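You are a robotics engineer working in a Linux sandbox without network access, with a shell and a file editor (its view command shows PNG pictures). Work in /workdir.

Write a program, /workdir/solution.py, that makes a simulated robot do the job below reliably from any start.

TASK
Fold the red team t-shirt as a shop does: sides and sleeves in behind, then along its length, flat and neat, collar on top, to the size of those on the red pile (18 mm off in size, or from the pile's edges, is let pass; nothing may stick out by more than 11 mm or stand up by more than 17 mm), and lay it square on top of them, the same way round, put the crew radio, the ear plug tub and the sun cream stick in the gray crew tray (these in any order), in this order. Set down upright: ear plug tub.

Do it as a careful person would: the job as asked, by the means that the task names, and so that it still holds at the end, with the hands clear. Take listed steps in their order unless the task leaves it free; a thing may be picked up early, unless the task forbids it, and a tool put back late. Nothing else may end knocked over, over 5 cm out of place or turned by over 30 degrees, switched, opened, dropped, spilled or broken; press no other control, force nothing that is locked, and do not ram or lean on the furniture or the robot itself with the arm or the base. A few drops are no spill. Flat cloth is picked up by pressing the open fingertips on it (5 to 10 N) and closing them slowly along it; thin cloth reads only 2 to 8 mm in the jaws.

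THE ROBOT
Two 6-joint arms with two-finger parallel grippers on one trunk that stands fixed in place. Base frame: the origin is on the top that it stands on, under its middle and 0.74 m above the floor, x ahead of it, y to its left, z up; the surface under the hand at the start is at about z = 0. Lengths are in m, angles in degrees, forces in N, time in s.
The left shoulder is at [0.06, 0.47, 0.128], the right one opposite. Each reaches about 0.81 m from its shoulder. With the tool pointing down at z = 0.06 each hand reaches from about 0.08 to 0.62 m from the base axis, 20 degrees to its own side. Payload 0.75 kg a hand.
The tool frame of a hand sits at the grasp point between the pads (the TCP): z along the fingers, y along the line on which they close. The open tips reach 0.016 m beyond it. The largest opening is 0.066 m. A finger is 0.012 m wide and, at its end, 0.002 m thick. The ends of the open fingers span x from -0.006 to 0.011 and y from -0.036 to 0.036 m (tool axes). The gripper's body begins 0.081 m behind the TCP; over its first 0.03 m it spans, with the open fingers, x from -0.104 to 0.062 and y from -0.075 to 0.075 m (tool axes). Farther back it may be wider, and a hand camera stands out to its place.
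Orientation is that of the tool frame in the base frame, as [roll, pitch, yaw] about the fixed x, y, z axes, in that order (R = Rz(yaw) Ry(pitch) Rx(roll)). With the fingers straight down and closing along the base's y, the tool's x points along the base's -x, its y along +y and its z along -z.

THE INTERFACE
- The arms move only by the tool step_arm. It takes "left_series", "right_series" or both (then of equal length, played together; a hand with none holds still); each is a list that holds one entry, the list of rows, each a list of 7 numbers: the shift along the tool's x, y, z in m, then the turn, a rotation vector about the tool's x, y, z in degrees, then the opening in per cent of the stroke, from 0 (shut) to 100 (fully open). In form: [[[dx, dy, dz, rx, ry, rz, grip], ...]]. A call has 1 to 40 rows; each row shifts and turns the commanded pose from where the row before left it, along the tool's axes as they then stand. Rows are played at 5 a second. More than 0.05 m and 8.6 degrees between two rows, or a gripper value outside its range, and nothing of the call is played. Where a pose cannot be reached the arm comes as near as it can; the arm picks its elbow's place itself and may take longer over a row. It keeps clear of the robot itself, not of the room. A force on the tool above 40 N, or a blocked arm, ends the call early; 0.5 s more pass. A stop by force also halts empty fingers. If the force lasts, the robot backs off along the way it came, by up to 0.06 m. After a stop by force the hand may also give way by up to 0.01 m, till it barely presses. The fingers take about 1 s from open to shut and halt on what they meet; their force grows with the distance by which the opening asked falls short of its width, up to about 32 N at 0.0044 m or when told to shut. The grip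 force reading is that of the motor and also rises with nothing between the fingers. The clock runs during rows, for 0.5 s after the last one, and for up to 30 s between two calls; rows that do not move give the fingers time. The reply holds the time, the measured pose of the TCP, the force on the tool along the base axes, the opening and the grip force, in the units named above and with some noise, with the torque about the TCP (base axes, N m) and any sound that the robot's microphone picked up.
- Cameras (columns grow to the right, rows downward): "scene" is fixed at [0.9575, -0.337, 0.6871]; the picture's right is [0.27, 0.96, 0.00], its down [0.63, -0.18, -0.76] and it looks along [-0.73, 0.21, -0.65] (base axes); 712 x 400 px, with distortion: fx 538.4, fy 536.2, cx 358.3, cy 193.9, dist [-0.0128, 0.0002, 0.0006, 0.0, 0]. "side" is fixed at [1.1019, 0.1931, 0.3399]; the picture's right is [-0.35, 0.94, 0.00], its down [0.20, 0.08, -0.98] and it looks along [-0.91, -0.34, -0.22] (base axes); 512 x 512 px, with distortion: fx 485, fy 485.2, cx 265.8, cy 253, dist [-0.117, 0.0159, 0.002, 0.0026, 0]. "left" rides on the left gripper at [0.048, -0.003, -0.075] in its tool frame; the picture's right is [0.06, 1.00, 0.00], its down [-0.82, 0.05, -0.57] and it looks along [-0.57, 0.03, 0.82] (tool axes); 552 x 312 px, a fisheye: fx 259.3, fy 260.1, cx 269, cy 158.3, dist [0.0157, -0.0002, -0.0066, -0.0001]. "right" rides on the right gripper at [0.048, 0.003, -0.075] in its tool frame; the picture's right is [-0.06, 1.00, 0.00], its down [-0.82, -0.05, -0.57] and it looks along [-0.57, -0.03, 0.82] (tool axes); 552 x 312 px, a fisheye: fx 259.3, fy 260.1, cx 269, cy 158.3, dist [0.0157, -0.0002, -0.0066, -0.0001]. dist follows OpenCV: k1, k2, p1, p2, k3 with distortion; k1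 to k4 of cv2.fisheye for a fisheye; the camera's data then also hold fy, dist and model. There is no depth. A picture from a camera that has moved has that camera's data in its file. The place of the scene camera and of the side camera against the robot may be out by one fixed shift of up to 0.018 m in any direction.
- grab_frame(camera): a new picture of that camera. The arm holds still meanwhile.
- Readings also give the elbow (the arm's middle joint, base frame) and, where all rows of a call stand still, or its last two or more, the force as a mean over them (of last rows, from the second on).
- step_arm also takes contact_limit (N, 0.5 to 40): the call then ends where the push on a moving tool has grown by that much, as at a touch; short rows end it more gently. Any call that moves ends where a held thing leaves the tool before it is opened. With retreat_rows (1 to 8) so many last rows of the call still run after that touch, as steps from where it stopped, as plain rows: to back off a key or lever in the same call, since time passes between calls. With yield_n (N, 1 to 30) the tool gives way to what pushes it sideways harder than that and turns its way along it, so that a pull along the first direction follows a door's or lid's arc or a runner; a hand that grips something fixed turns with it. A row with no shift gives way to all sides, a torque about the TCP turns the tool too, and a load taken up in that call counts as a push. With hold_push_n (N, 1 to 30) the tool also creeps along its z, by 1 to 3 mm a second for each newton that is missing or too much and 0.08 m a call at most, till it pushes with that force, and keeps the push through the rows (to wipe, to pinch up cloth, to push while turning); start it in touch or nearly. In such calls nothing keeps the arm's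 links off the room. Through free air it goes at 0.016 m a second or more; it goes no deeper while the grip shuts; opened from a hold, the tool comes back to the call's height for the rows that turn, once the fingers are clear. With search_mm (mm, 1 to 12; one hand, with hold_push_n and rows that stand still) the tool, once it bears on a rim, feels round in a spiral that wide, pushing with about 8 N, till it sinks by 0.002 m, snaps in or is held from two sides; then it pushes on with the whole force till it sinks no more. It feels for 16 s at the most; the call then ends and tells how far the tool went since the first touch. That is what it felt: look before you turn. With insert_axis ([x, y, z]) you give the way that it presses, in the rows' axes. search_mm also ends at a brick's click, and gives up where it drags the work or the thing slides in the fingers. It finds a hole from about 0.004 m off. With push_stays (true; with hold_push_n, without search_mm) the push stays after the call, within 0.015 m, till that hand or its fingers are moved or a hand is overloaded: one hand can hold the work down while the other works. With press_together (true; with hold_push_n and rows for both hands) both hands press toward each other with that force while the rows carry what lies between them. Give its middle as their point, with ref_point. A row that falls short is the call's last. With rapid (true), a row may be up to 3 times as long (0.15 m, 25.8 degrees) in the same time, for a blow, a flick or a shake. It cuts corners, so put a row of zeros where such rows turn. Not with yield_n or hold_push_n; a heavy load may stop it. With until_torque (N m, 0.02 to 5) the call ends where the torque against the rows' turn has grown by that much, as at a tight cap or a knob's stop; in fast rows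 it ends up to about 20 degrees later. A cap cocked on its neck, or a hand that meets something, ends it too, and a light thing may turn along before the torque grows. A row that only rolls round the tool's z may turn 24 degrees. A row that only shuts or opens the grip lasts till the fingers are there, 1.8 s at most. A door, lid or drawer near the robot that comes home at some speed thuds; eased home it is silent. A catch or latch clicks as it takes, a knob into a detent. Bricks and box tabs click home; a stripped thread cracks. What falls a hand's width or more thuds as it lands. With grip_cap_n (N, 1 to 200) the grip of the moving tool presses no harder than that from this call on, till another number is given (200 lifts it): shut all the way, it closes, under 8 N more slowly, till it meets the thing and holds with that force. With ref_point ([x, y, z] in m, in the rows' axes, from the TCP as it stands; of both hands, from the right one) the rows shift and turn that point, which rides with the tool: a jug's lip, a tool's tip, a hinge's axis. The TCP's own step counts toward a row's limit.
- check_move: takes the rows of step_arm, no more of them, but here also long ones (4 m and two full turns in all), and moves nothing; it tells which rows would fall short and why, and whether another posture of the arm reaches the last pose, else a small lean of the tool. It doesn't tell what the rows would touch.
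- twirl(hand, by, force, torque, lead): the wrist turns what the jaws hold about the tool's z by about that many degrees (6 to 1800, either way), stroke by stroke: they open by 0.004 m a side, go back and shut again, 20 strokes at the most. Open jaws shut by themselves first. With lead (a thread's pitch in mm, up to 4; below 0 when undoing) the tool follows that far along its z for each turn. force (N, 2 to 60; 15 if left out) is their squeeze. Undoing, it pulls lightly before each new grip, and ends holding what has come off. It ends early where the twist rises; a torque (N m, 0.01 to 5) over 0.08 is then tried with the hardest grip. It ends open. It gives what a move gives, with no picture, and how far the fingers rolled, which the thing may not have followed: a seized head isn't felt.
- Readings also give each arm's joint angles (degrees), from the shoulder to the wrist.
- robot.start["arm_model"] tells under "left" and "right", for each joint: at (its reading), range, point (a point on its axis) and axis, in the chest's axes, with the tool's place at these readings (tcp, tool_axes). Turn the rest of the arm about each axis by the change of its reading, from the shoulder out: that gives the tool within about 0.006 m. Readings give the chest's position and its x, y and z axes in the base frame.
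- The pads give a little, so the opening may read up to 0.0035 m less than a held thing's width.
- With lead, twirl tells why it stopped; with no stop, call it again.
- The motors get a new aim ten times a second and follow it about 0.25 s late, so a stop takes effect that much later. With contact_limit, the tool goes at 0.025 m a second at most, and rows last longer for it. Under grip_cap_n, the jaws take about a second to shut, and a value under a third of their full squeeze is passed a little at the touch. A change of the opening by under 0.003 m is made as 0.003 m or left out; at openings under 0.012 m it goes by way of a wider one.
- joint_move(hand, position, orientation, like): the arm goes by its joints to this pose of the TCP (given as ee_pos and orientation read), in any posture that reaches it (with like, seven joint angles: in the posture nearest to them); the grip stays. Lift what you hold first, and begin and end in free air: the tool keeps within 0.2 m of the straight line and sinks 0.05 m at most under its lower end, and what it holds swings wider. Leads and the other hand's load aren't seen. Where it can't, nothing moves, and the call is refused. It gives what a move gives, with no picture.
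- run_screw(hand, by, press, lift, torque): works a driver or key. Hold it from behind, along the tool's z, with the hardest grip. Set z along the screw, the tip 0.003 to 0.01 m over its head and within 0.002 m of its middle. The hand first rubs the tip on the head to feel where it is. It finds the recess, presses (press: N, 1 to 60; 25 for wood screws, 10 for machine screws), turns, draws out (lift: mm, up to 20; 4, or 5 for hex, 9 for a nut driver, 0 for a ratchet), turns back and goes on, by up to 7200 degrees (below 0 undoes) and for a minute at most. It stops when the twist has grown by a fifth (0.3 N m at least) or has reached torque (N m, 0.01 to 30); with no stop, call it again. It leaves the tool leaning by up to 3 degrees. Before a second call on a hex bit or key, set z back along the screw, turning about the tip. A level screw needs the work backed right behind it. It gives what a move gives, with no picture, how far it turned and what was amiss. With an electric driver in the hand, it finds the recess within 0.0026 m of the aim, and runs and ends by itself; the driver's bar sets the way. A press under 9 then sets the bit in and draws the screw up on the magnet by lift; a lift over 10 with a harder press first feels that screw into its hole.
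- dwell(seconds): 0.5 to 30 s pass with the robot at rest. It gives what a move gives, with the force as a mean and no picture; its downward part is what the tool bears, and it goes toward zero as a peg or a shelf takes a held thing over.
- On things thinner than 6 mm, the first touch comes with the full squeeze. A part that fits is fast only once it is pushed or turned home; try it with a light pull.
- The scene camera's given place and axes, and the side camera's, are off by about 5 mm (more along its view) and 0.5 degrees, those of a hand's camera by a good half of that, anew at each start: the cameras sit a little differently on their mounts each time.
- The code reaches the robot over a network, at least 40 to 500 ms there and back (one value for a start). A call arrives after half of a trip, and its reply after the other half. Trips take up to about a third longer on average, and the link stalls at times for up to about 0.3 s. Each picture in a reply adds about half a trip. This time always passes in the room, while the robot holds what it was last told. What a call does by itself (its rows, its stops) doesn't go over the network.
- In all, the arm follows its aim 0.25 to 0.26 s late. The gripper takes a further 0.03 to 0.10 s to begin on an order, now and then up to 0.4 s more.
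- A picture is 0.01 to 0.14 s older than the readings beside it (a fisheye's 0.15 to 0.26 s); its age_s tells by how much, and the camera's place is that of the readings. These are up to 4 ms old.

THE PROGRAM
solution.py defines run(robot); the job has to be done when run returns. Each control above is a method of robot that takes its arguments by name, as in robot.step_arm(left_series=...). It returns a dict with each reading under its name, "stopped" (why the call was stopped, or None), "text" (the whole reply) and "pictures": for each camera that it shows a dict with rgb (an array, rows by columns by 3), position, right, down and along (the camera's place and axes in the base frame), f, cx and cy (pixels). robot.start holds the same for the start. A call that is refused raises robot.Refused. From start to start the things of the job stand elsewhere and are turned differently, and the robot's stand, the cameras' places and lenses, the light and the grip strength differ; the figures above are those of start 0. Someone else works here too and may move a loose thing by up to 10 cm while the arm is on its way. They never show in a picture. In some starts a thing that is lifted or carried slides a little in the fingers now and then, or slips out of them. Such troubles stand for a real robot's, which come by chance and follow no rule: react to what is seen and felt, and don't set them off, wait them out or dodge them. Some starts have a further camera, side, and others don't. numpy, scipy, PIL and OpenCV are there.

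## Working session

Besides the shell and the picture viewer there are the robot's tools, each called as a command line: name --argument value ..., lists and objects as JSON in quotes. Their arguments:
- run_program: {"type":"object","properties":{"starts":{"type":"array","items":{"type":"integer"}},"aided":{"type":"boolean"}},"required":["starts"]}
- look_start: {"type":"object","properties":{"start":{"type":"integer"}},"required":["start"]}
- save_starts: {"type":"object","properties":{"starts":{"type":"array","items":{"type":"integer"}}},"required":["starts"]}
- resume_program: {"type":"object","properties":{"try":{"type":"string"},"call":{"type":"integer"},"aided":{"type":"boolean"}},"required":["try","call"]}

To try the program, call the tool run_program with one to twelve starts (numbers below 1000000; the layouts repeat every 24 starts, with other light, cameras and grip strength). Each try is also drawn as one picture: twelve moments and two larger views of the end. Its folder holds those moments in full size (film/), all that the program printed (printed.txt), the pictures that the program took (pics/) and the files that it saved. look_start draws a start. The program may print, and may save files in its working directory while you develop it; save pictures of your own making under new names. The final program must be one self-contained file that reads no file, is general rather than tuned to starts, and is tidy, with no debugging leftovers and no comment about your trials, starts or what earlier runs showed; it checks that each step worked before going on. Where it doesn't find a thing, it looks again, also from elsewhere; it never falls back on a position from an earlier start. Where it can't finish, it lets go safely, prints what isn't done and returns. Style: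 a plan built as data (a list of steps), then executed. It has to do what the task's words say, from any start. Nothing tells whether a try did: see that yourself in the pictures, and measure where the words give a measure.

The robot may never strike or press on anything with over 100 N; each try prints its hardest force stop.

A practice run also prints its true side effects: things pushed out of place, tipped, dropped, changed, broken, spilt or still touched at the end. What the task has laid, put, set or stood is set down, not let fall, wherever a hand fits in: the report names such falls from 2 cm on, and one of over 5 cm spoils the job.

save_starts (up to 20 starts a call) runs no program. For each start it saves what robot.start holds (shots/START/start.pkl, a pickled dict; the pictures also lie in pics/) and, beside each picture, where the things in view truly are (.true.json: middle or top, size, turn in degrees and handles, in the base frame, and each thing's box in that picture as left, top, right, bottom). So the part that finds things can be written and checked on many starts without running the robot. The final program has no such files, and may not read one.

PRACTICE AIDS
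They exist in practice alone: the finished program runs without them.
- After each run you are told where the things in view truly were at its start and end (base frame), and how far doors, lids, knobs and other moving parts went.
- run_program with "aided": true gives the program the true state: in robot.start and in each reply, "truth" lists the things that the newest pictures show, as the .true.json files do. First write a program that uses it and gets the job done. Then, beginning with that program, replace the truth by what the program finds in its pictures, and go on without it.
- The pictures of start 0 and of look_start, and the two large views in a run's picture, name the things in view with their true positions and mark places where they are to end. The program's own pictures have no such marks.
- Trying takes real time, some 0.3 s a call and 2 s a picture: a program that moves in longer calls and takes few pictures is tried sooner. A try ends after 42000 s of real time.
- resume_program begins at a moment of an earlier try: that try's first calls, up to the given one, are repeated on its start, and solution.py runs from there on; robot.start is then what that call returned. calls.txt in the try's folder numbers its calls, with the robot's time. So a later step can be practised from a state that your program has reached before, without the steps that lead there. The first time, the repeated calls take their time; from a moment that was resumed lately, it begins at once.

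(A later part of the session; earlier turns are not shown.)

run_program --starts '[704,708,709,710,711,712,713,714,715,716,717]'

```text
start 704: the program ran to its end; ended at 562 s after 293 calls; force stops 0; side effects: none; picture: runs/163_start704/film.png
truly, at the start (base frame, m): red team t-shirt middle [0.321, 0.05, 0.002], its own corners (two of the hem, then the upper outer ends) [[0.581, -0.132, 0.002], [0.581, 0.232, 0.003], [0.194, 0.324, 0.003], [0.194, -0.224, 0.003]], the middle of its top edge [0.097, 0.05, 0.002], 100% lying open; crew radio middle [0.502, -0.259, 0.015], turned 82.0 degrees; gray crew tray top [0.335, -0.35, 0.004], turned 90.0 degrees; ear plug tub middle [0.541, -0.353, 0.023], turned 69.0 degrees; sun cream stick middle [0.482, -0.428, 0.035], turned 88.0 degrees; gray crew tray middle [0.335, -0.35, 0.015], turned 90.0 degrees
truly, at the end (base frame, m): red team t-shirt middle [0.367, 0.474, 0.052], its own corners (two of the hem, then the upper outer ends) [[0.242, 0.481, 0.051], [0.25, 0.52, 0.053], [0.306, 0.427, 0.055], [0.348, 0.543, 0.051]], the middle of its top edge [0.261, 0.507, 0.051], 27% lying open; crew radio middle [0.318, -0.319, 0.019], turned 90.0 degrees; gray crew tray top [0.335, -0.35, 0.004], turned 90.0 degrees; ear plug tub middle [0.377, -0.395, 0.027], turned 30.0 degrees; sun cream stick middle [0.287, -0.399, 0.039], turned 99.0 degrees; folded team t-shirt middle [0.361, 0.475, 0.031], turned 74.0 degrees; folded team t-shirt middle [0.361, 0.48, 0.01], turned 73.0 degrees; gray crew tray middle [0.335, -0.35, 0.015], turned 90.0 degrees

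start 708: the program ran to its end; ended at 432 s after 250 calls; force stops 0; side effects: none; picture: runs/163_start708/film.png
truly, at the start (base frame, m): red team t-shirt middle [0.321, 0.05, 0.002], its own corners (two of the hem, then the upper outer ends) [[0.581, -0.132, 0.002], [0.581, 0.232, 0.003], [0.194, 0.324, 0.003], [0.194, -0.224, 0.003]], the middle of its top edge [0.097, 0.05, 0.002], 100% lying open; crew radio middle [0.506, -0.24, 0.015], turned 97.0 degrees; gray crew tray top [0.335, -0.35, 0.004], turned 90.0 degrees; ear plug tub middle [0.471, -0.339, 0.023], turned 81.0 degrees; sun cream stick middle [0.522, -0.433, 0.035], turned 108.0 degrees; folded team t-shirt middle [0.402, 0.454, 0.031], turned 88.0 degrees; folded team t-shirt middle [0.404, 0.453, 0.01], turned 85.0 degrees; gray crew tray middle [0.335, -0.35, 0.015], turned 90.0 degrees
truly, at the end (base frame, m): red team t-shirt middle [0.411, 0.463, 0.052], its own corners (two of the hem, then the upper outer ends) [[0.281, 0.418, 0.045], [0.286, 0.477, 0.055], [0.35, 0.43, 0.052], [0.375, 0.516, 0.051]], the middle of its top edge [0.302, 0.471, 0.054], 27% lying open; crew radio middle [0.319, -0.317, 0.019], turned 90.0 degrees; gray crew tray top [0.335, -0.35, 0.004], turned 90.0 degrees; ear plug tub middle [0.377, -0.395, 0.027], turned 121.0 degrees; sun cream stick middle [0.29, -0.399, 0.039], turned 121.0 degrees; folded team t-shirt middle [0.409, 0.462, 0.031], turned 89.0 degrees; gray crew tray middle [0.335, -0.35, 0.015], turned 90.0 degrees; folded team t-shirt middle [0.405, 0.463, 0.01], turned 88.0 degrees

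start 709: the program ran to its end; ended at 436 s after 246 calls; force stops 0; side effects: none; picture: runs/163_start709/film.png
truly, at the start (base frame, m): red team t-shirt middle [0.371, 0.05, 0.002], its own corners (two of the hem, then the upper outer ends) [[0.631, -0.132, 0.002], [0.631, 0.232, 0.003], [0.244, 0.324, 0.003], [0.244, -0.224, 0.003]], the middle of its top edge [0.147, 0.05, 0.002], 100% lying open; crew radio middle [0.547, -0.202, 0.015], turned 97.0 degrees; gray crew tray top [0.385, -0.35, 0.004], turned 90.0 degrees; ear plug tub middle [0.565, -0.281, 0.023], turned 67.0 degrees; sun cream stick middle [0.557, -0.417, 0.035], turned 105.0 degrees; gray crew tray middle [0.385, -0.35, 0.015], turned 90.0 degrees
truly, at the end (base frame, m): red team t-shirt middle [0.475, 0.429, 0.052], its own corners (two of the hem, then the upper outer ends) [[0.342, 0.387, 0.051], [0.353, 0.466, 0.052], [0.424, 0.38, 0.056], [0.445, 0.494, 0.051]], the middle of its top edge [0.364, 0.432, 0.048], 27% lying open; crew radio middle [0.367, -0.317, 0.019], turned 90.0 degrees; gray crew tray top [0.385, -0.35, 0.004], turned 90.0 degrees; ear plug tub middle [0.423, -0.393, 0.027], turned 8.0 degrees; sun cream stick middle [0.338, -0.397, 0.039], turned 115.0 degrees; gray crew tray middle [0.385, -0.35, 0.015], turned 90.0 degrees; folded team t-shirt middle [0.466, 0.427, 0.031], turned 87.0 degrees; folded team t-shirt middle [0.47, 0.432, 0.01], turned 85.0 degrees

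start 710: the program ran to its end; ended at 505 s after 255 calls; force stops 0; side effects: none; picture: runs/163_start710/film.png
truly, at the start (base frame, m): red team t-shirt middle [0.321, 0.0, 0.002], its own corners (two of the hem, then the upper outer ends) [[0.581, -0.182, 0.002], [0.581, 0.182, 0.003], [0.194, 0.274, 0.003], [0.194, -0.274, 0.003]], the middle of its top edge [0.097, 0.0, 0.002], 100% lying open; crew radio middle [0.389, -0.239, 0.015], turned 91.0 degrees; gray crew tray top [0.335, -0.4, 0.004], turned 90.0 degrees; ear plug tub middle [0.55, -0.398, 0.023], turned 118.0 degrees; sun cream stick middle [0.525, -0.329, 0.035], turned 122.0 degrees; folded team t-shirt middle [0.361, 0.419, 0.031], turned 107.0 degrees; folded team t-shirt middle [0.363, 0.41, 0.01], turned 105.0 degrees; gray crew tray middle [0.335, -0.4, 0.015], turned 90.0 degrees
truly, at the end (base frame, m): red team t-shirt middle [0.363, 0.425, 0.051], its own corners (two of the hem, then the upper outer ends) [[0.255, 0.342, 0.05], [0.232, 0.399, 0.051], [0.334, 0.359, 0.055], [0.319, 0.473, 0.051]], the middle of its top edge [0.259, 0.396, 0.05], 28% lying open; crew radio middle [0.321, -0.371, 0.019], turned 90.0 degrees; gray crew tray top [0.335, -0.4, 0.004], turned 90.0 degrees; ear plug tub middle [0.377, -0.447, 0.027], turned 158.0 degrees; sun cream stick middle [0.288, -0.451, 0.039], turned 162.0 degrees; folded team t-shirt middle [0.356, 0.423, 0.031], turned 109.0 degrees; folded team t-shirt middle [0.355, 0.417, 0.01], turned 108.0 degrees; gray crew tray middle [0.335, -0.4, 0.015], turned 90.0 degrees

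start 711: the program ran to its end; ended at 459 s after 264 calls; force stops 0; side effects: none; picture: runs/163_start711/film.png
truly, at the start (base frame, m): red team t-shirt middle [0.371, 0.05, 0.002], its own corners (two of the hem, then the upper outer ends) [[0.631, -0.132, 0.002], [0.631, 0.232, 0.003], [0.244, 0.324, 0.003], [0.244, -0.224, 0.003]], the middle of its top edge [0.147, 0.05, 0.002], 100% lying open; crew radio middle [0.566, -0.198, 0.015], turned 71.0 degrees; gray crew tray top [0.385, -0.35, 0.004], turned 90.0 degrees; ear plug tub middle [0.586, -0.372, 0.023], turned 115.0 degrees; sun cream stick middle [0.516, -0.395, 0.035], turned 90.0 degrees; gray crew tray middle [0.385, -0.35, 0.015], turned 90.0 degrees
truly, at the end (base frame, m): red team t-shirt middle [0.42, 0.476, 0.055], its own corners (two of the hem, then the upper outer ends) [[0.292, 0.418, 0.051], [0.3, 0.497, 0.046], [0.369, 0.455, 0.059], [0.383, 0.549, 0.047]], the middle of its top edge [0.306, 0.474, 0.056], 27% lying open; crew radio middle [0.368, -0.319, 0.019], turned 90.0 degrees; gray crew tray top [0.385, -0.35, 0.004], turned 90.0 degrees; ear plug tub middle [0.426, -0.396, 0.027], turned 105.0 degrees; sun cream stick middle [0.338, -0.4, 0.039], turned 100.0 degrees; folded team t-shirt middle [0.409, 0.476, 0.031], turned 95.0 degrees; gray crew tray middle [0.385, -0.35, 0.015], turned 90.0 degrees; folded team t-shirt middle [0.406, 0.472, 0.01], turned 94.0 degrees

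start 712: the program ran to its end; ended at 494 s after 279 calls; force stops 0; side effects: none; picture: runs/163_start712/film.png
truly, at the start (base frame, m): red team t-shirt middle [0.321, 0.05, 0.002], its own corners (two of the hem, then the upper outer ends) [[0.581, -0.132, 0.002], [0.581, 0.232, 0.003], [0.194, 0.324, 0.003], [0.194, -0.224, 0.003]], the middle of its top edge [0.097, 0.05, 0.002], 100% lying open; crew radio middle [0.372, -0.196, 0.015], turned 69.0 degrees; gray crew tray top [0.335, -0.35, 0.004], turned 90.0 degrees; ear plug tub middle [0.492, -0.316, 0.023], turned 80.0 degrees; sun cream stick middle [0.476, -0.453, 0.035], turned 111.0 degrees; folded team t-shirt middle [0.38, 0.485, 0.031], turned 73.0 degrees; folded team t-shirt middle [0.381, 0.481, 0.01], turned 70.0 degrees; gray crew tray middle [0.335, -0.35, 0.015], turned 90.0 degrees
truly, at the end (base frame, m): red team t-shirt middle [0.383, 0.487, 0.052], its own corners (two of the hem, then the upper outer ends) [[0.255, 0.488, 0.054], [0.274, 0.541, 0.052], [0.322, 0.444, 0.055], [0.365, 0.56, 0.051]], the middle of its top edge [0.267, 0.509, 0.052], 26% lying open; crew radio middle [0.319, -0.319, 0.019], turned 90.0 degrees; gray crew tray top [0.335, -0.35, 0.004], turned 90.0 degrees; ear plug tub middle [0.377, -0.392, 0.027], turned 120.0 degrees; sun cream stick middle [0.29, -0.398, 0.039], turned 121.0 degrees; folded team t-shirt middle [0.374, 0.487, 0.031], turned 79.0 degrees; gray crew tray middle [0.335, -0.35, 0.015], turned 90.0 degrees; folded team t-shirt middle [0.374, 0.495, 0.01], turned 77.0 degrees

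start 713: the program ran to its end; ended at 546 s after 266 calls; force stops 0; side effects: none; picture: runs/163_start713/film.png
truly, at the start (base frame, m): red team t-shirt middle [0.321, 0.05, 0.002], its own corners (two of the hem, then the upper outer ends) [[0.581, -0.132, 0.002], [0.581, 0.232, 0.003], [0.194, 0.324, 0.003], [0.194, -0.224, 0.003]], the middle of its top edge [0.097, 0.05, 0.002], 100% lying open; crew radio middle [0.422, -0.208, 0.015], turned 80.0 degrees; gray crew tray top [0.335, -0.35, 0.004], turned 90.0 degrees; ear plug tub middle [0.53, -0.242, 0.023], turned 66.0 degrees; sun cream stick middle [0.476, -0.404, 0.035], turned 100.0 degrees; folded team t-shirt middle [0.35, 0.502, 0.031], turned 109.0 degrees; folded team t-shirt middle [0.352, 0.493, 0.01], turned 106.0 degrees; gray crew tray middle [0.335, -0.35, 0.015], turned 90.0 degrees
truly, at the end (base frame, m): red team t-shirt middle [0.355, 0.508, 0.052], its own corners (two of the hem, then the upper outer ends) [[0.243, 0.444, 0.052], [0.239, 0.475, 0.055], [0.328, 0.443, 0.055], [0.307, 0.558, 0.051]], the middle of its top edge [0.245, 0.48, 0.058], 27% lying open; crew radio middle [0.321, -0.319, 0.019], turned 90.0 degrees; gray crew tray top [0.335, -0.35, 0.004], turned 90.0 degrees; ear plug tub middle [0.376, -0.393, 0.027], turned 106.0 degrees; sun cream stick middle [0.289, -0.397, 0.039], turned 110.0 degrees; folded team t-shirt middle [0.348, 0.503, 0.031], turned 108.0 degrees; gray crew tray middle [0.335, -0.35, 0.015], turned 90.0 degrees; folded team t-shirt middle [0.345, 0.497, 0.01], turned 107.0 degrees

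start 714: the program ran to its end; ended at 561 s after 258 calls; force stops 0; side effects: none; picture: runs/163_start714/film.png
truly, at the start (base frame, m): red team t-shirt middle [0.321, 0.0, 0.002], its own corners (two of the hem, then the upper outer ends) [[0.581, -0.182, 0.002], [0.581, 0.182, 0.003], [0.194, 0.274, 0.003], [0.194, -0.274, 0.003]], the middle of its top edge [0.097, 0.0, 0.002], 100% lying open; crew radio middle [0.463, -0.238, 0.015], turned 105.0 degrees; gray crew tray top [0.335, -0.4, 0.004], turned 90.0 degrees; ear plug tub middle [0.528, -0.411, 0.023], turned 65.0 degrees; sun cream stick middle [0.464, -0.324, 0.035], turned 81.0 degrees; folded team t-shirt middle [0.405, 0.422, 0.031], turned 77.0 degrees; folded team t-shirt middle [0.407, 0.423, 0.01], turned 74.0 degrees; gray crew tray middle [0.335, -0.4, 0.015], turned 90.0 degrees
truly, at the end (base frame, m): red team t-shirt middle [0.409, 0.42, 0.052], its own corners (two of the hem, then the upper outer ends) [[0.281, 0.39, 0.053], [0.285, 0.449, 0.054], [0.357, 0.372, 0.054], [0.388, 0.483, 0.051]], the middle of its top edge [0.298, 0.442, 0.051], 27% lying open; crew radio middle [0.32, -0.366, 0.019], turned 90.0 degrees; gray crew tray top [0.335, -0.4, 0.004], turned 90.0 degrees; ear plug tub middle [0.377, -0.443, 0.027], turned 56.0 degrees; sun cream stick middle [0.29, -0.447, 0.039], turned 70.0 degrees; folded team t-shirt middle [0.403, 0.427, 0.031], turned 82.0 degrees; folded team t-shirt middle [0.401, 0.433, 0.01], turned 81.0 degrees; gray crew tray middle [0.335, -0.4, 0.015], turned 90.0 degrees

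start 715: the program ran to its end; ended at 509 s after 283 calls; force stops 0; side effects: none; picture: runs/163_start715/film.png
truly, at the start (base frame, m): red team t-shirt middle [0.371, 0.05, 0.002], its own corners (two of the hem, then the upper outer ends) [[0.631, -0.132, 0.002], [0.631, 0.232, 0.003], [0.244, 0.324, 0.003], [0.244, -0.224, 0.003]], the middle of its top edge [0.147, 0.05, 0.002], 100% lying open; crew radio middle [0.562, -0.198, 0.015], turned 100.0 degrees; gray crew tray top [0.385, -0.35, 0.004], turned 90.0 degrees; ear plug tub middle [0.589, -0.319, 0.023], turned 123.0 degrees; sun cream stick middle [0.559, -0.413, 0.035], turned 108.0 degrees; gray crew tray middle [0.385, -0.35, 0.015], turned 90.0 degrees
truly, at the end (base frame, m): red team t-shirt middle [0.389, 0.481, 0.052], its own corners (two of the hem, then the upper outer ends) [[0.274, 0.438, 0.051], [0.266, 0.481, 0.053], [0.353, 0.422, 0.056], [0.34, 0.529, 0.053]], the middle of its top edge [0.277, 0.466, 0.049], 27% lying open; crew radio middle [0.367, -0.32, 0.019], turned 90.0 degrees; gray crew tray top [0.385, -0.35, 0.004], turned 90.0 degrees; ear plug tub middle [0.425, -0.397, 0.027], turned 112.0 degrees; sun cream stick middle [0.339, -0.4, 0.039], turned 119.0 degrees; folded team t-shirt middle [0.378, 0.482, 0.031], turned 99.0 degrees; folded team t-shirt middle [0.375, 0.474, 0.01], turned 98.0 degrees; gray crew tray middle [0.385, -0.35, 0.015], turned 90.0 degrees
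ear plug tub: it is no longer where it was seen; trying again

start 716: the program ran to its end; ended at 488 s after 272 calls; force stops 0; side effects: none; picture: runs/163_start716/film.png
truly, at the start (base frame, m): red team t-shirt middle [0.321, 0.1, 0.002], its own corners (two of the hem, then the upper outer ends) [[0.581, -0.082, 0.002], [0.581, 0.282, 0.003], [0.194, 0.374, 0.003], [0.194, -0.174, 0.003]], the middle of its top edge [0.097, 0.1, 0.002], 100% lying open; crew radio middle [0.508, -0.21, 0.015], turned 91.0 degrees; gray crew tray top [0.335, -0.3, 0.004], turned 90.0 degrees; ear plug tub middle [0.491, -0.293, 0.023], turned 87.0 degrees; sun cream stick middle [0.391, -0.425, 0.035], turned 86.0 degrees; folded team t-shirt middle [0.329, 0.533, 0.031], turned 114.0 degrees; folded team t-shirt middle [0.332, 0.529, 0.01], turned 111.0 degrees; gray crew tray middle [0.335, -0.3, 0.015], turned 90.0 degrees
truly, at the end (base frame, m): red team t-shirt middle [0.329, 0.535, 0.052], its own corners (two of the hem, then the upper outer ends) [[0.233, 0.458, 0.054], [0.214, 0.5, 0.053], [0.307, 0.455, 0.055], [0.288, 0.566, 0.056]], the middle of its top edge [0.224, 0.486, 0.051], 26% lying open; crew radio middle [0.321, -0.268, 0.019], turned 91.0 degrees; gray crew tray top [0.335, -0.3, 0.004], turned 90.0 degrees; ear plug tub middle [0.377, -0.344, 0.027], turned 98.0 degrees; sun cream stick middle [0.289, -0.35, 0.039], turned 26.0 degrees; folded team t-shirt middle [0.324, 0.532, 0.031], turned 115.0 degrees; gray crew tray middle [0.335, -0.3, 0.015], turned 90.0 degrees; folded team t-shirt middle [0.323, 0.533, 0.01], turned 114.0 degrees

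start 717: the program ran to its end; ended at 457 s after 268 calls; force stops 0; side effects: none; picture: runs/163_start717/film.png
truly, at the start (base frame, m): red team t-shirt middle [0.321, 0.05, 0.002], its own corners (two of the hem, then the upper outer ends) [[0.581, -0.132, 0.002], [0.581, 0.232, 0.003], [0.194, 0.324, 0.003], [0.194, -0.224, 0.003]], the middle of its top edge [0.097, 0.05, 0.002], 100% lying open; crew radio middle [0.514, -0.242, 0.015], turned 125.0 degrees; gray crew tray top [0.335, -0.35, 0.004], turned 90.0 degrees; ear plug tub middle [0.507, -0.368, 0.023], turned 59.0 degrees; sun cream stick middle [0.541, -0.437, 0.035], turned 115.0 degrees; folded team t-shirt middle [0.412, 0.478, 0.031], turned 103.0 degrees; folded team t-shirt middle [0.413, 0.468, 0.01], turned 100.0 degrees; gray crew tray middle [0.335, -0.35, 0.015], turned 90.0 degrees
truly, at the end (base frame, m): red team t-shirt middle [0.419, 0.484, 0.052], its own corners (two of the hem, then the upper outer ends) [[0.299, 0.423, 0.05], [0.284, 0.486, 0.053], [0.387, 0.418, 0.055], [0.375, 0.528, 0.051]], the middle of its top edge [0.313, 0.458, 0.048], 28% lying open; crew radio middle [0.322, -0.321, 0.019], turned 90.0 degrees; gray crew tray top [0.335, -0.35, 0.004], turned 90.0 degrees; ear plug tub middle [0.377, -0.395, 0.027], turned 50.0 degrees; sun cream stick middle [0.288, -0.4, 0.039], turned 145.0 degrees; gray crew tray middle [0.335, -0.35, 0.015], turned 90.0 degrees; folded team t-shirt middle [0.411, 0.48, 0.031], turned 106.0 degrees; folded team t-shirt middle [0.407, 0.474, 0.01], turned 105.0 degrees
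```

```bash
cd /workdir; export OMP_NUM_THREADS=1; head -6 runs/163_start704/calls.txt; python3 dev/fu.py 163; python3 dev/so.py 163; python3 dev/zn.py 163; ls runs/163_start711/film; cmp solution.py dev/final_163.py && cmp solution.py runs/163_start717/solution.py && echo same; grep -nE "open\(|pickle|truth|imwrite|np\.save|np\.load|imread" solution.py
```

```text
1 2.3 s step_arm
2 4.8 s joint_move
3 6.0 s joint_move
4 6.2 s grab_frame
5 8.3 s step_arm
6 8.4 s grab_frame
163/704 lay w214 | L[106,106,98] R[106,103,98] w212 fit u[-135,115] v[-104,104] seen 0.89
163/708 lay w226 | L[114,111,101] R[106,102,101] w220 fit u[-134,120] v[-102,105] seen 0.89
163/709 lay w213 | L[105,105,102] R[105,102,96] w210 fit u[-133,118] v[-103,104] seen 0.94
163/710 lay w225 | L[105,105,99] R[113,103,99] w218 fit u[-137,114] v[-109,104] seen 0.93
163/711 lay w230 | L[107,106,104] R[107,102,96] w214 fit u[-134,124] v[-105,106] seen 0.91
163/712 lay w214 | L[106,106,98] R[107,103,98] w213 fit u[-134,119] v[-101,105] seen 0.92
163/713 lay w218 | L[105,104,99] R[106,102,95] w211 fit u[-136,115] v[-105,103] seen 0.92
163/714 lay w225 | L[107,107,100] R[107,105,99] w214 fit u[-136,117] v[-102,106] seen 0.90
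163/715 lay w213 | L[104,104,97] R[106,104,101] w210 fit u[-135,116] v[-103,103] seen 0.93
163/716 lay w214 | L[104,104,98] R[106,102,98] w210 fit u[-133,114] v[-101,104] seen 0.96
163/717 lay w219 | L[108,104,98] R[107,103,101] w215 fit u[-137,116] v[-101,108] seen 0.91
163/704 size 247x212 fill 0.92 beyond median edge: near,far,left,right [7, 2, 6, 6]
163/708 size 248x221 fill 0.91 beyond median edge: near,far,left,right [4, 4, 7, 9]
163/709 size 252x211 fill 0.93 beyond median edge: near,far,left,right [6, 6, 3, 5]
163/710 size 249x215 fill 0.92 beyond median edge: near,far,left,right [4, 2, 7, 8]
163/711 size 249x212 fill 0.91 beyond median edge: near,far,left,right [8, 3, 7, 5]
163/712 size 254x207 fill 0.91 beyond median edge: near,far,left,right [10, 2, 3, 5]
163/713 size 247x205 fill 0.93 beyond median edge: near,far,left,right [5, 1, 3, 5]
163/714 size 248x213 fill 0.91 beyond median edge: near,far,left,right [7, 5, 5, 5]
163/715 size 247x209 fill 0.93 beyond median edge: near,far,left,right [6, 0, 5, 7]
163/716 size 249x206 fill 0.90 beyond median edge: near,far,left,right [12, 8, 4, 8]
163/717 size 251x214 fill 0.93 beyond median edge: near,far,left,right [3, 1, 4, 7]
00_0s.png
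01_23s.png
02_51s.png
03_76s.png
04_101s.png
05_122s.png
06_162s.png
07_205s.png
08_249s.png
09_309s.png
10_388s.png
11_459s.png
same
```

View /workdir/view/a.png

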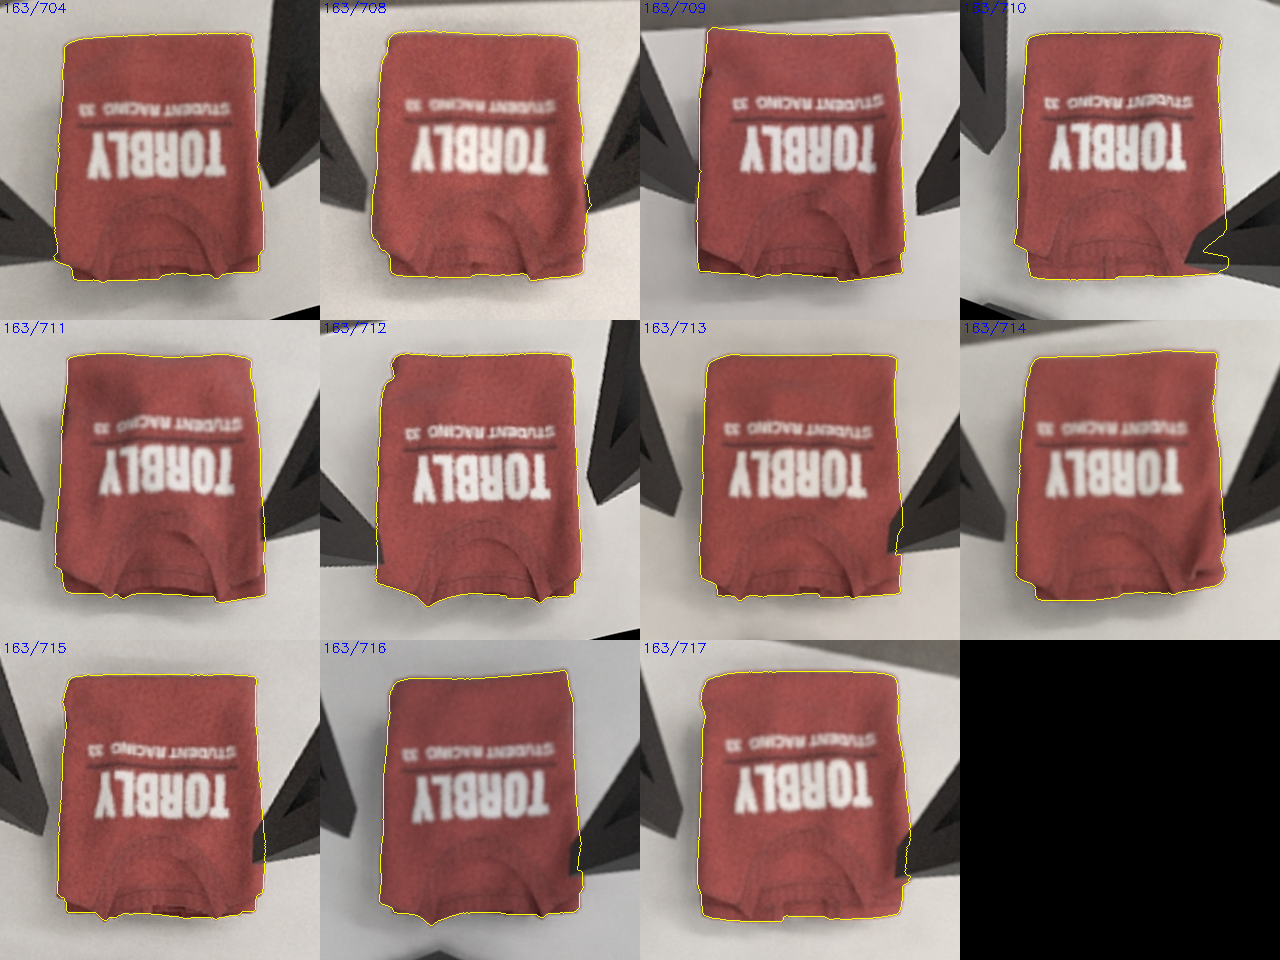

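View /workdir/view/zn.png

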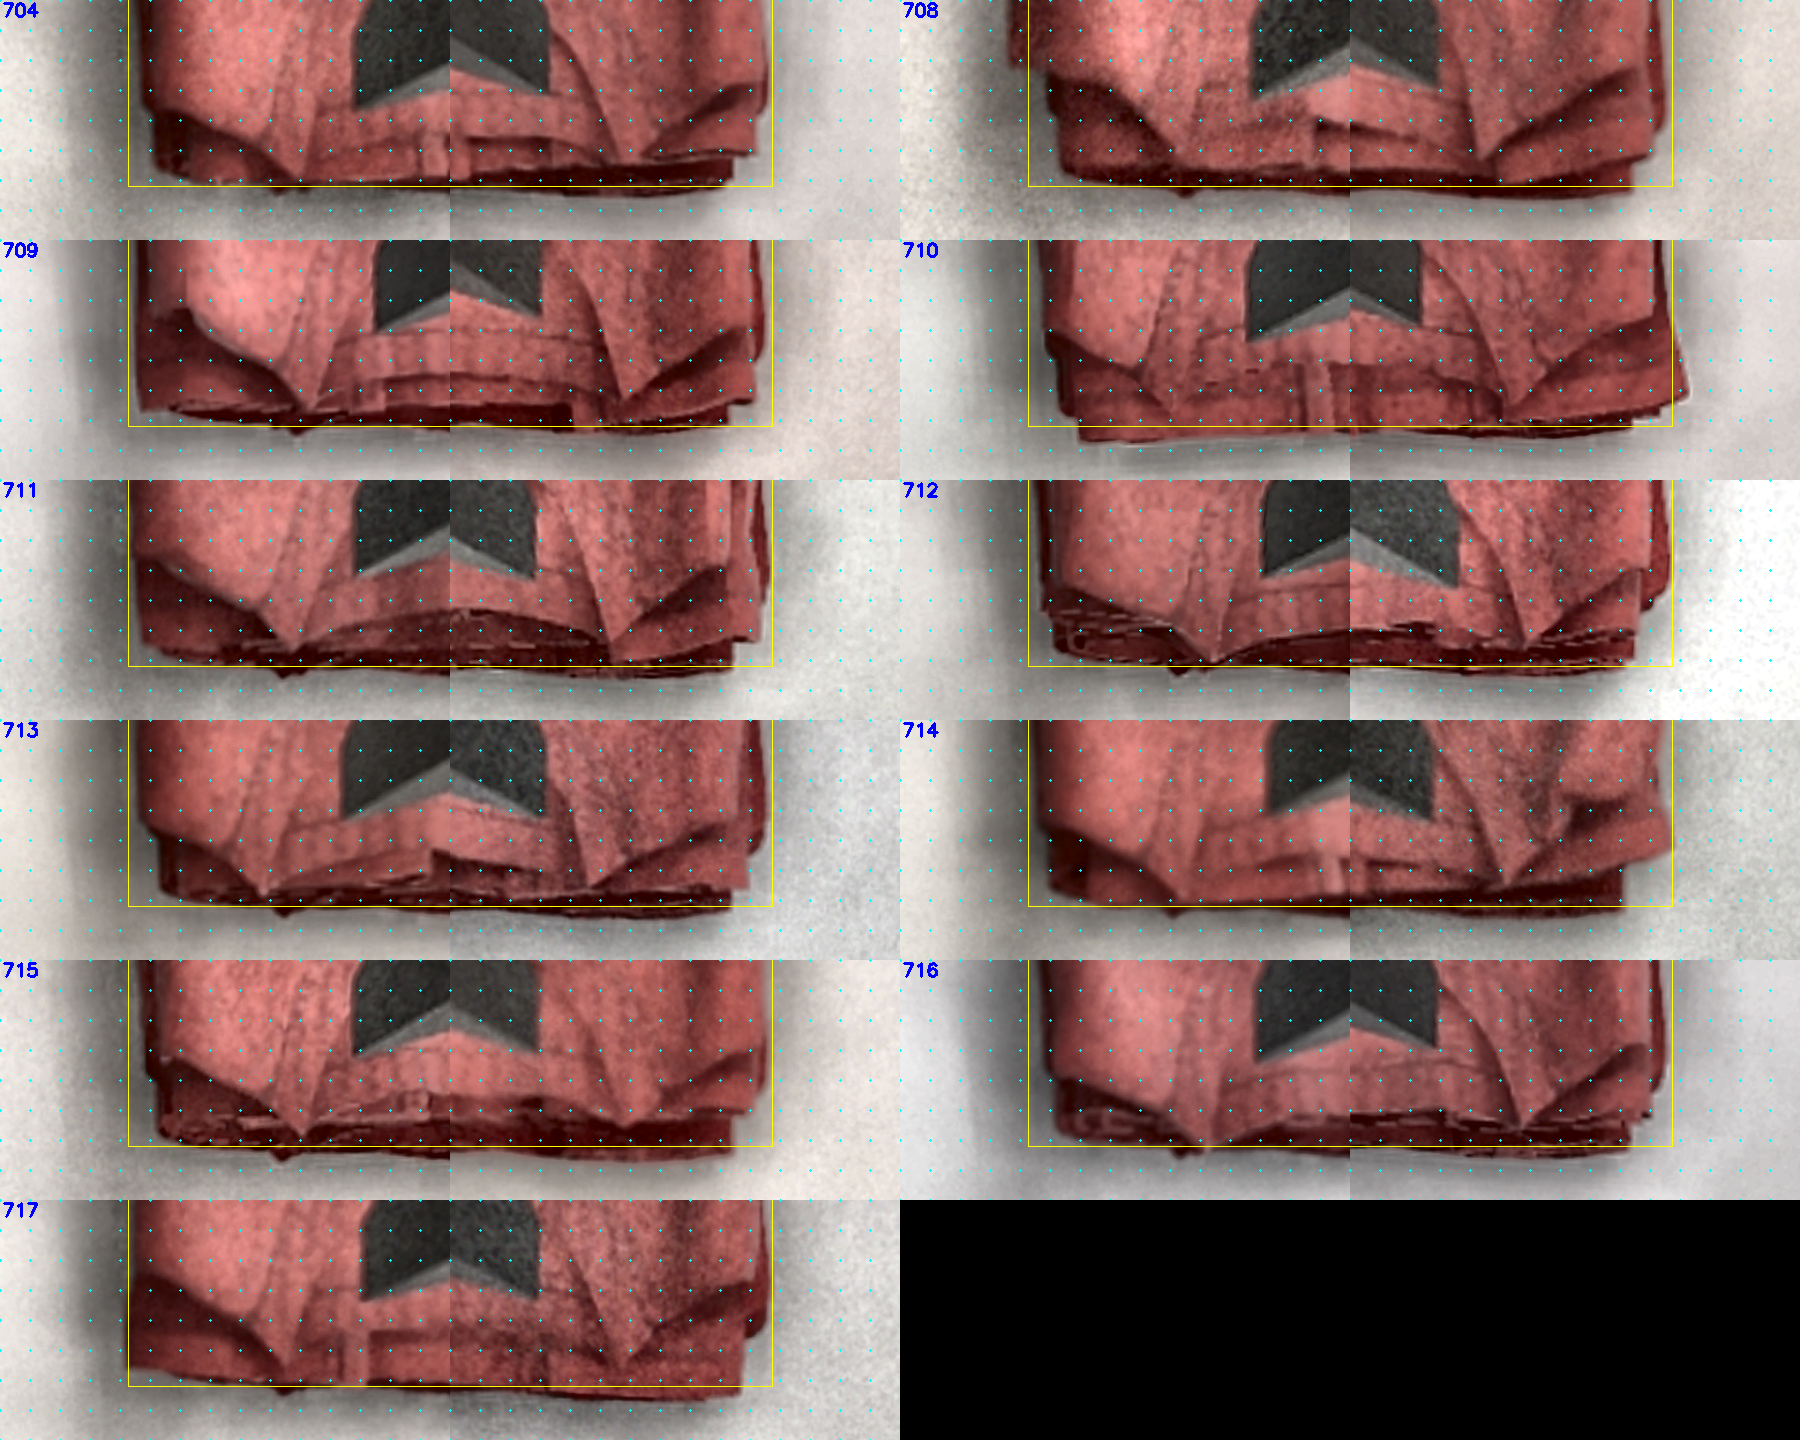

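View /workdir/runs/163_start711/film.png

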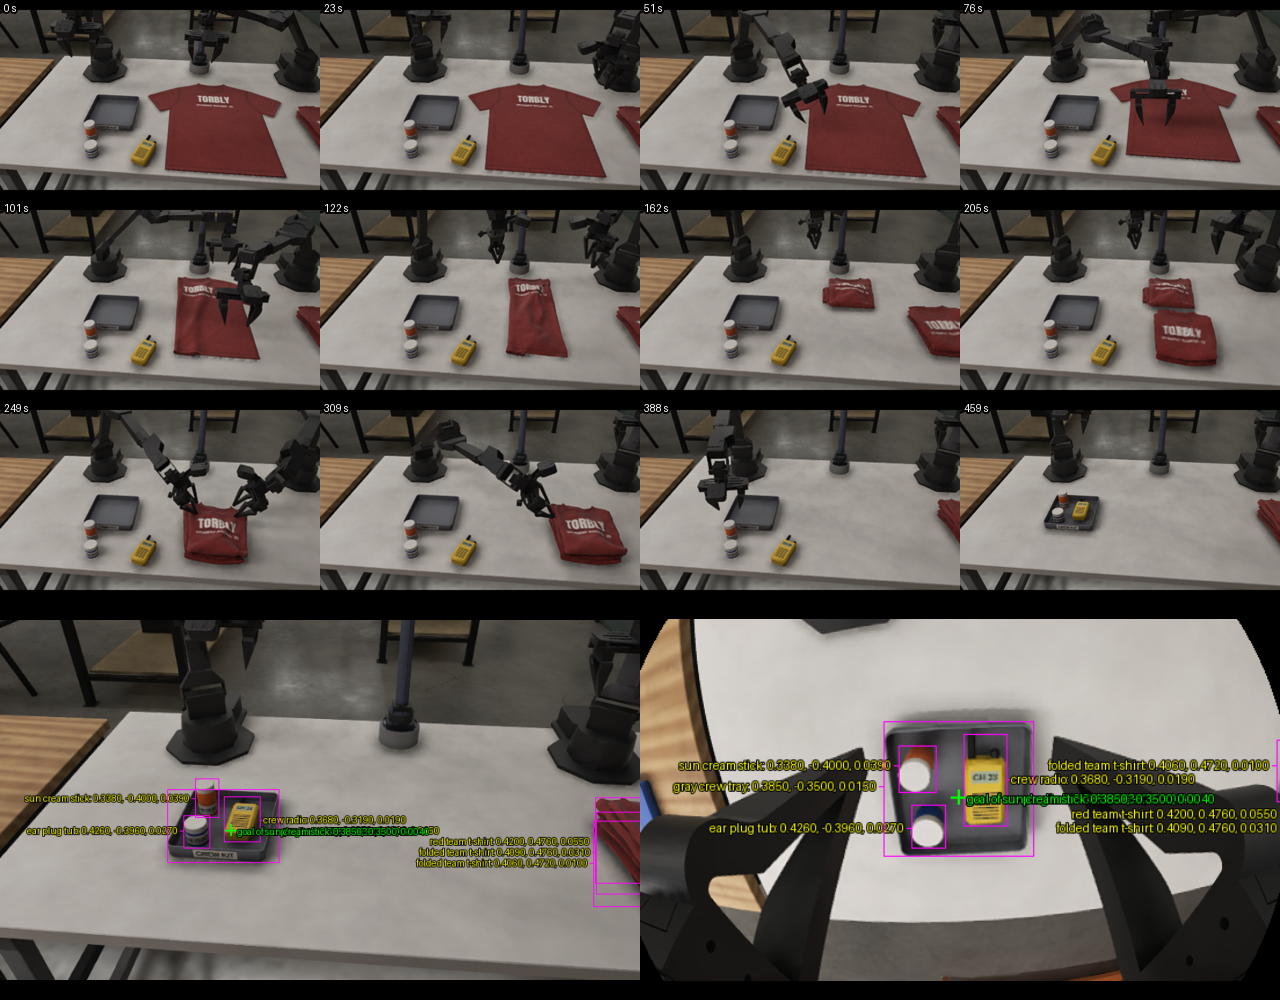

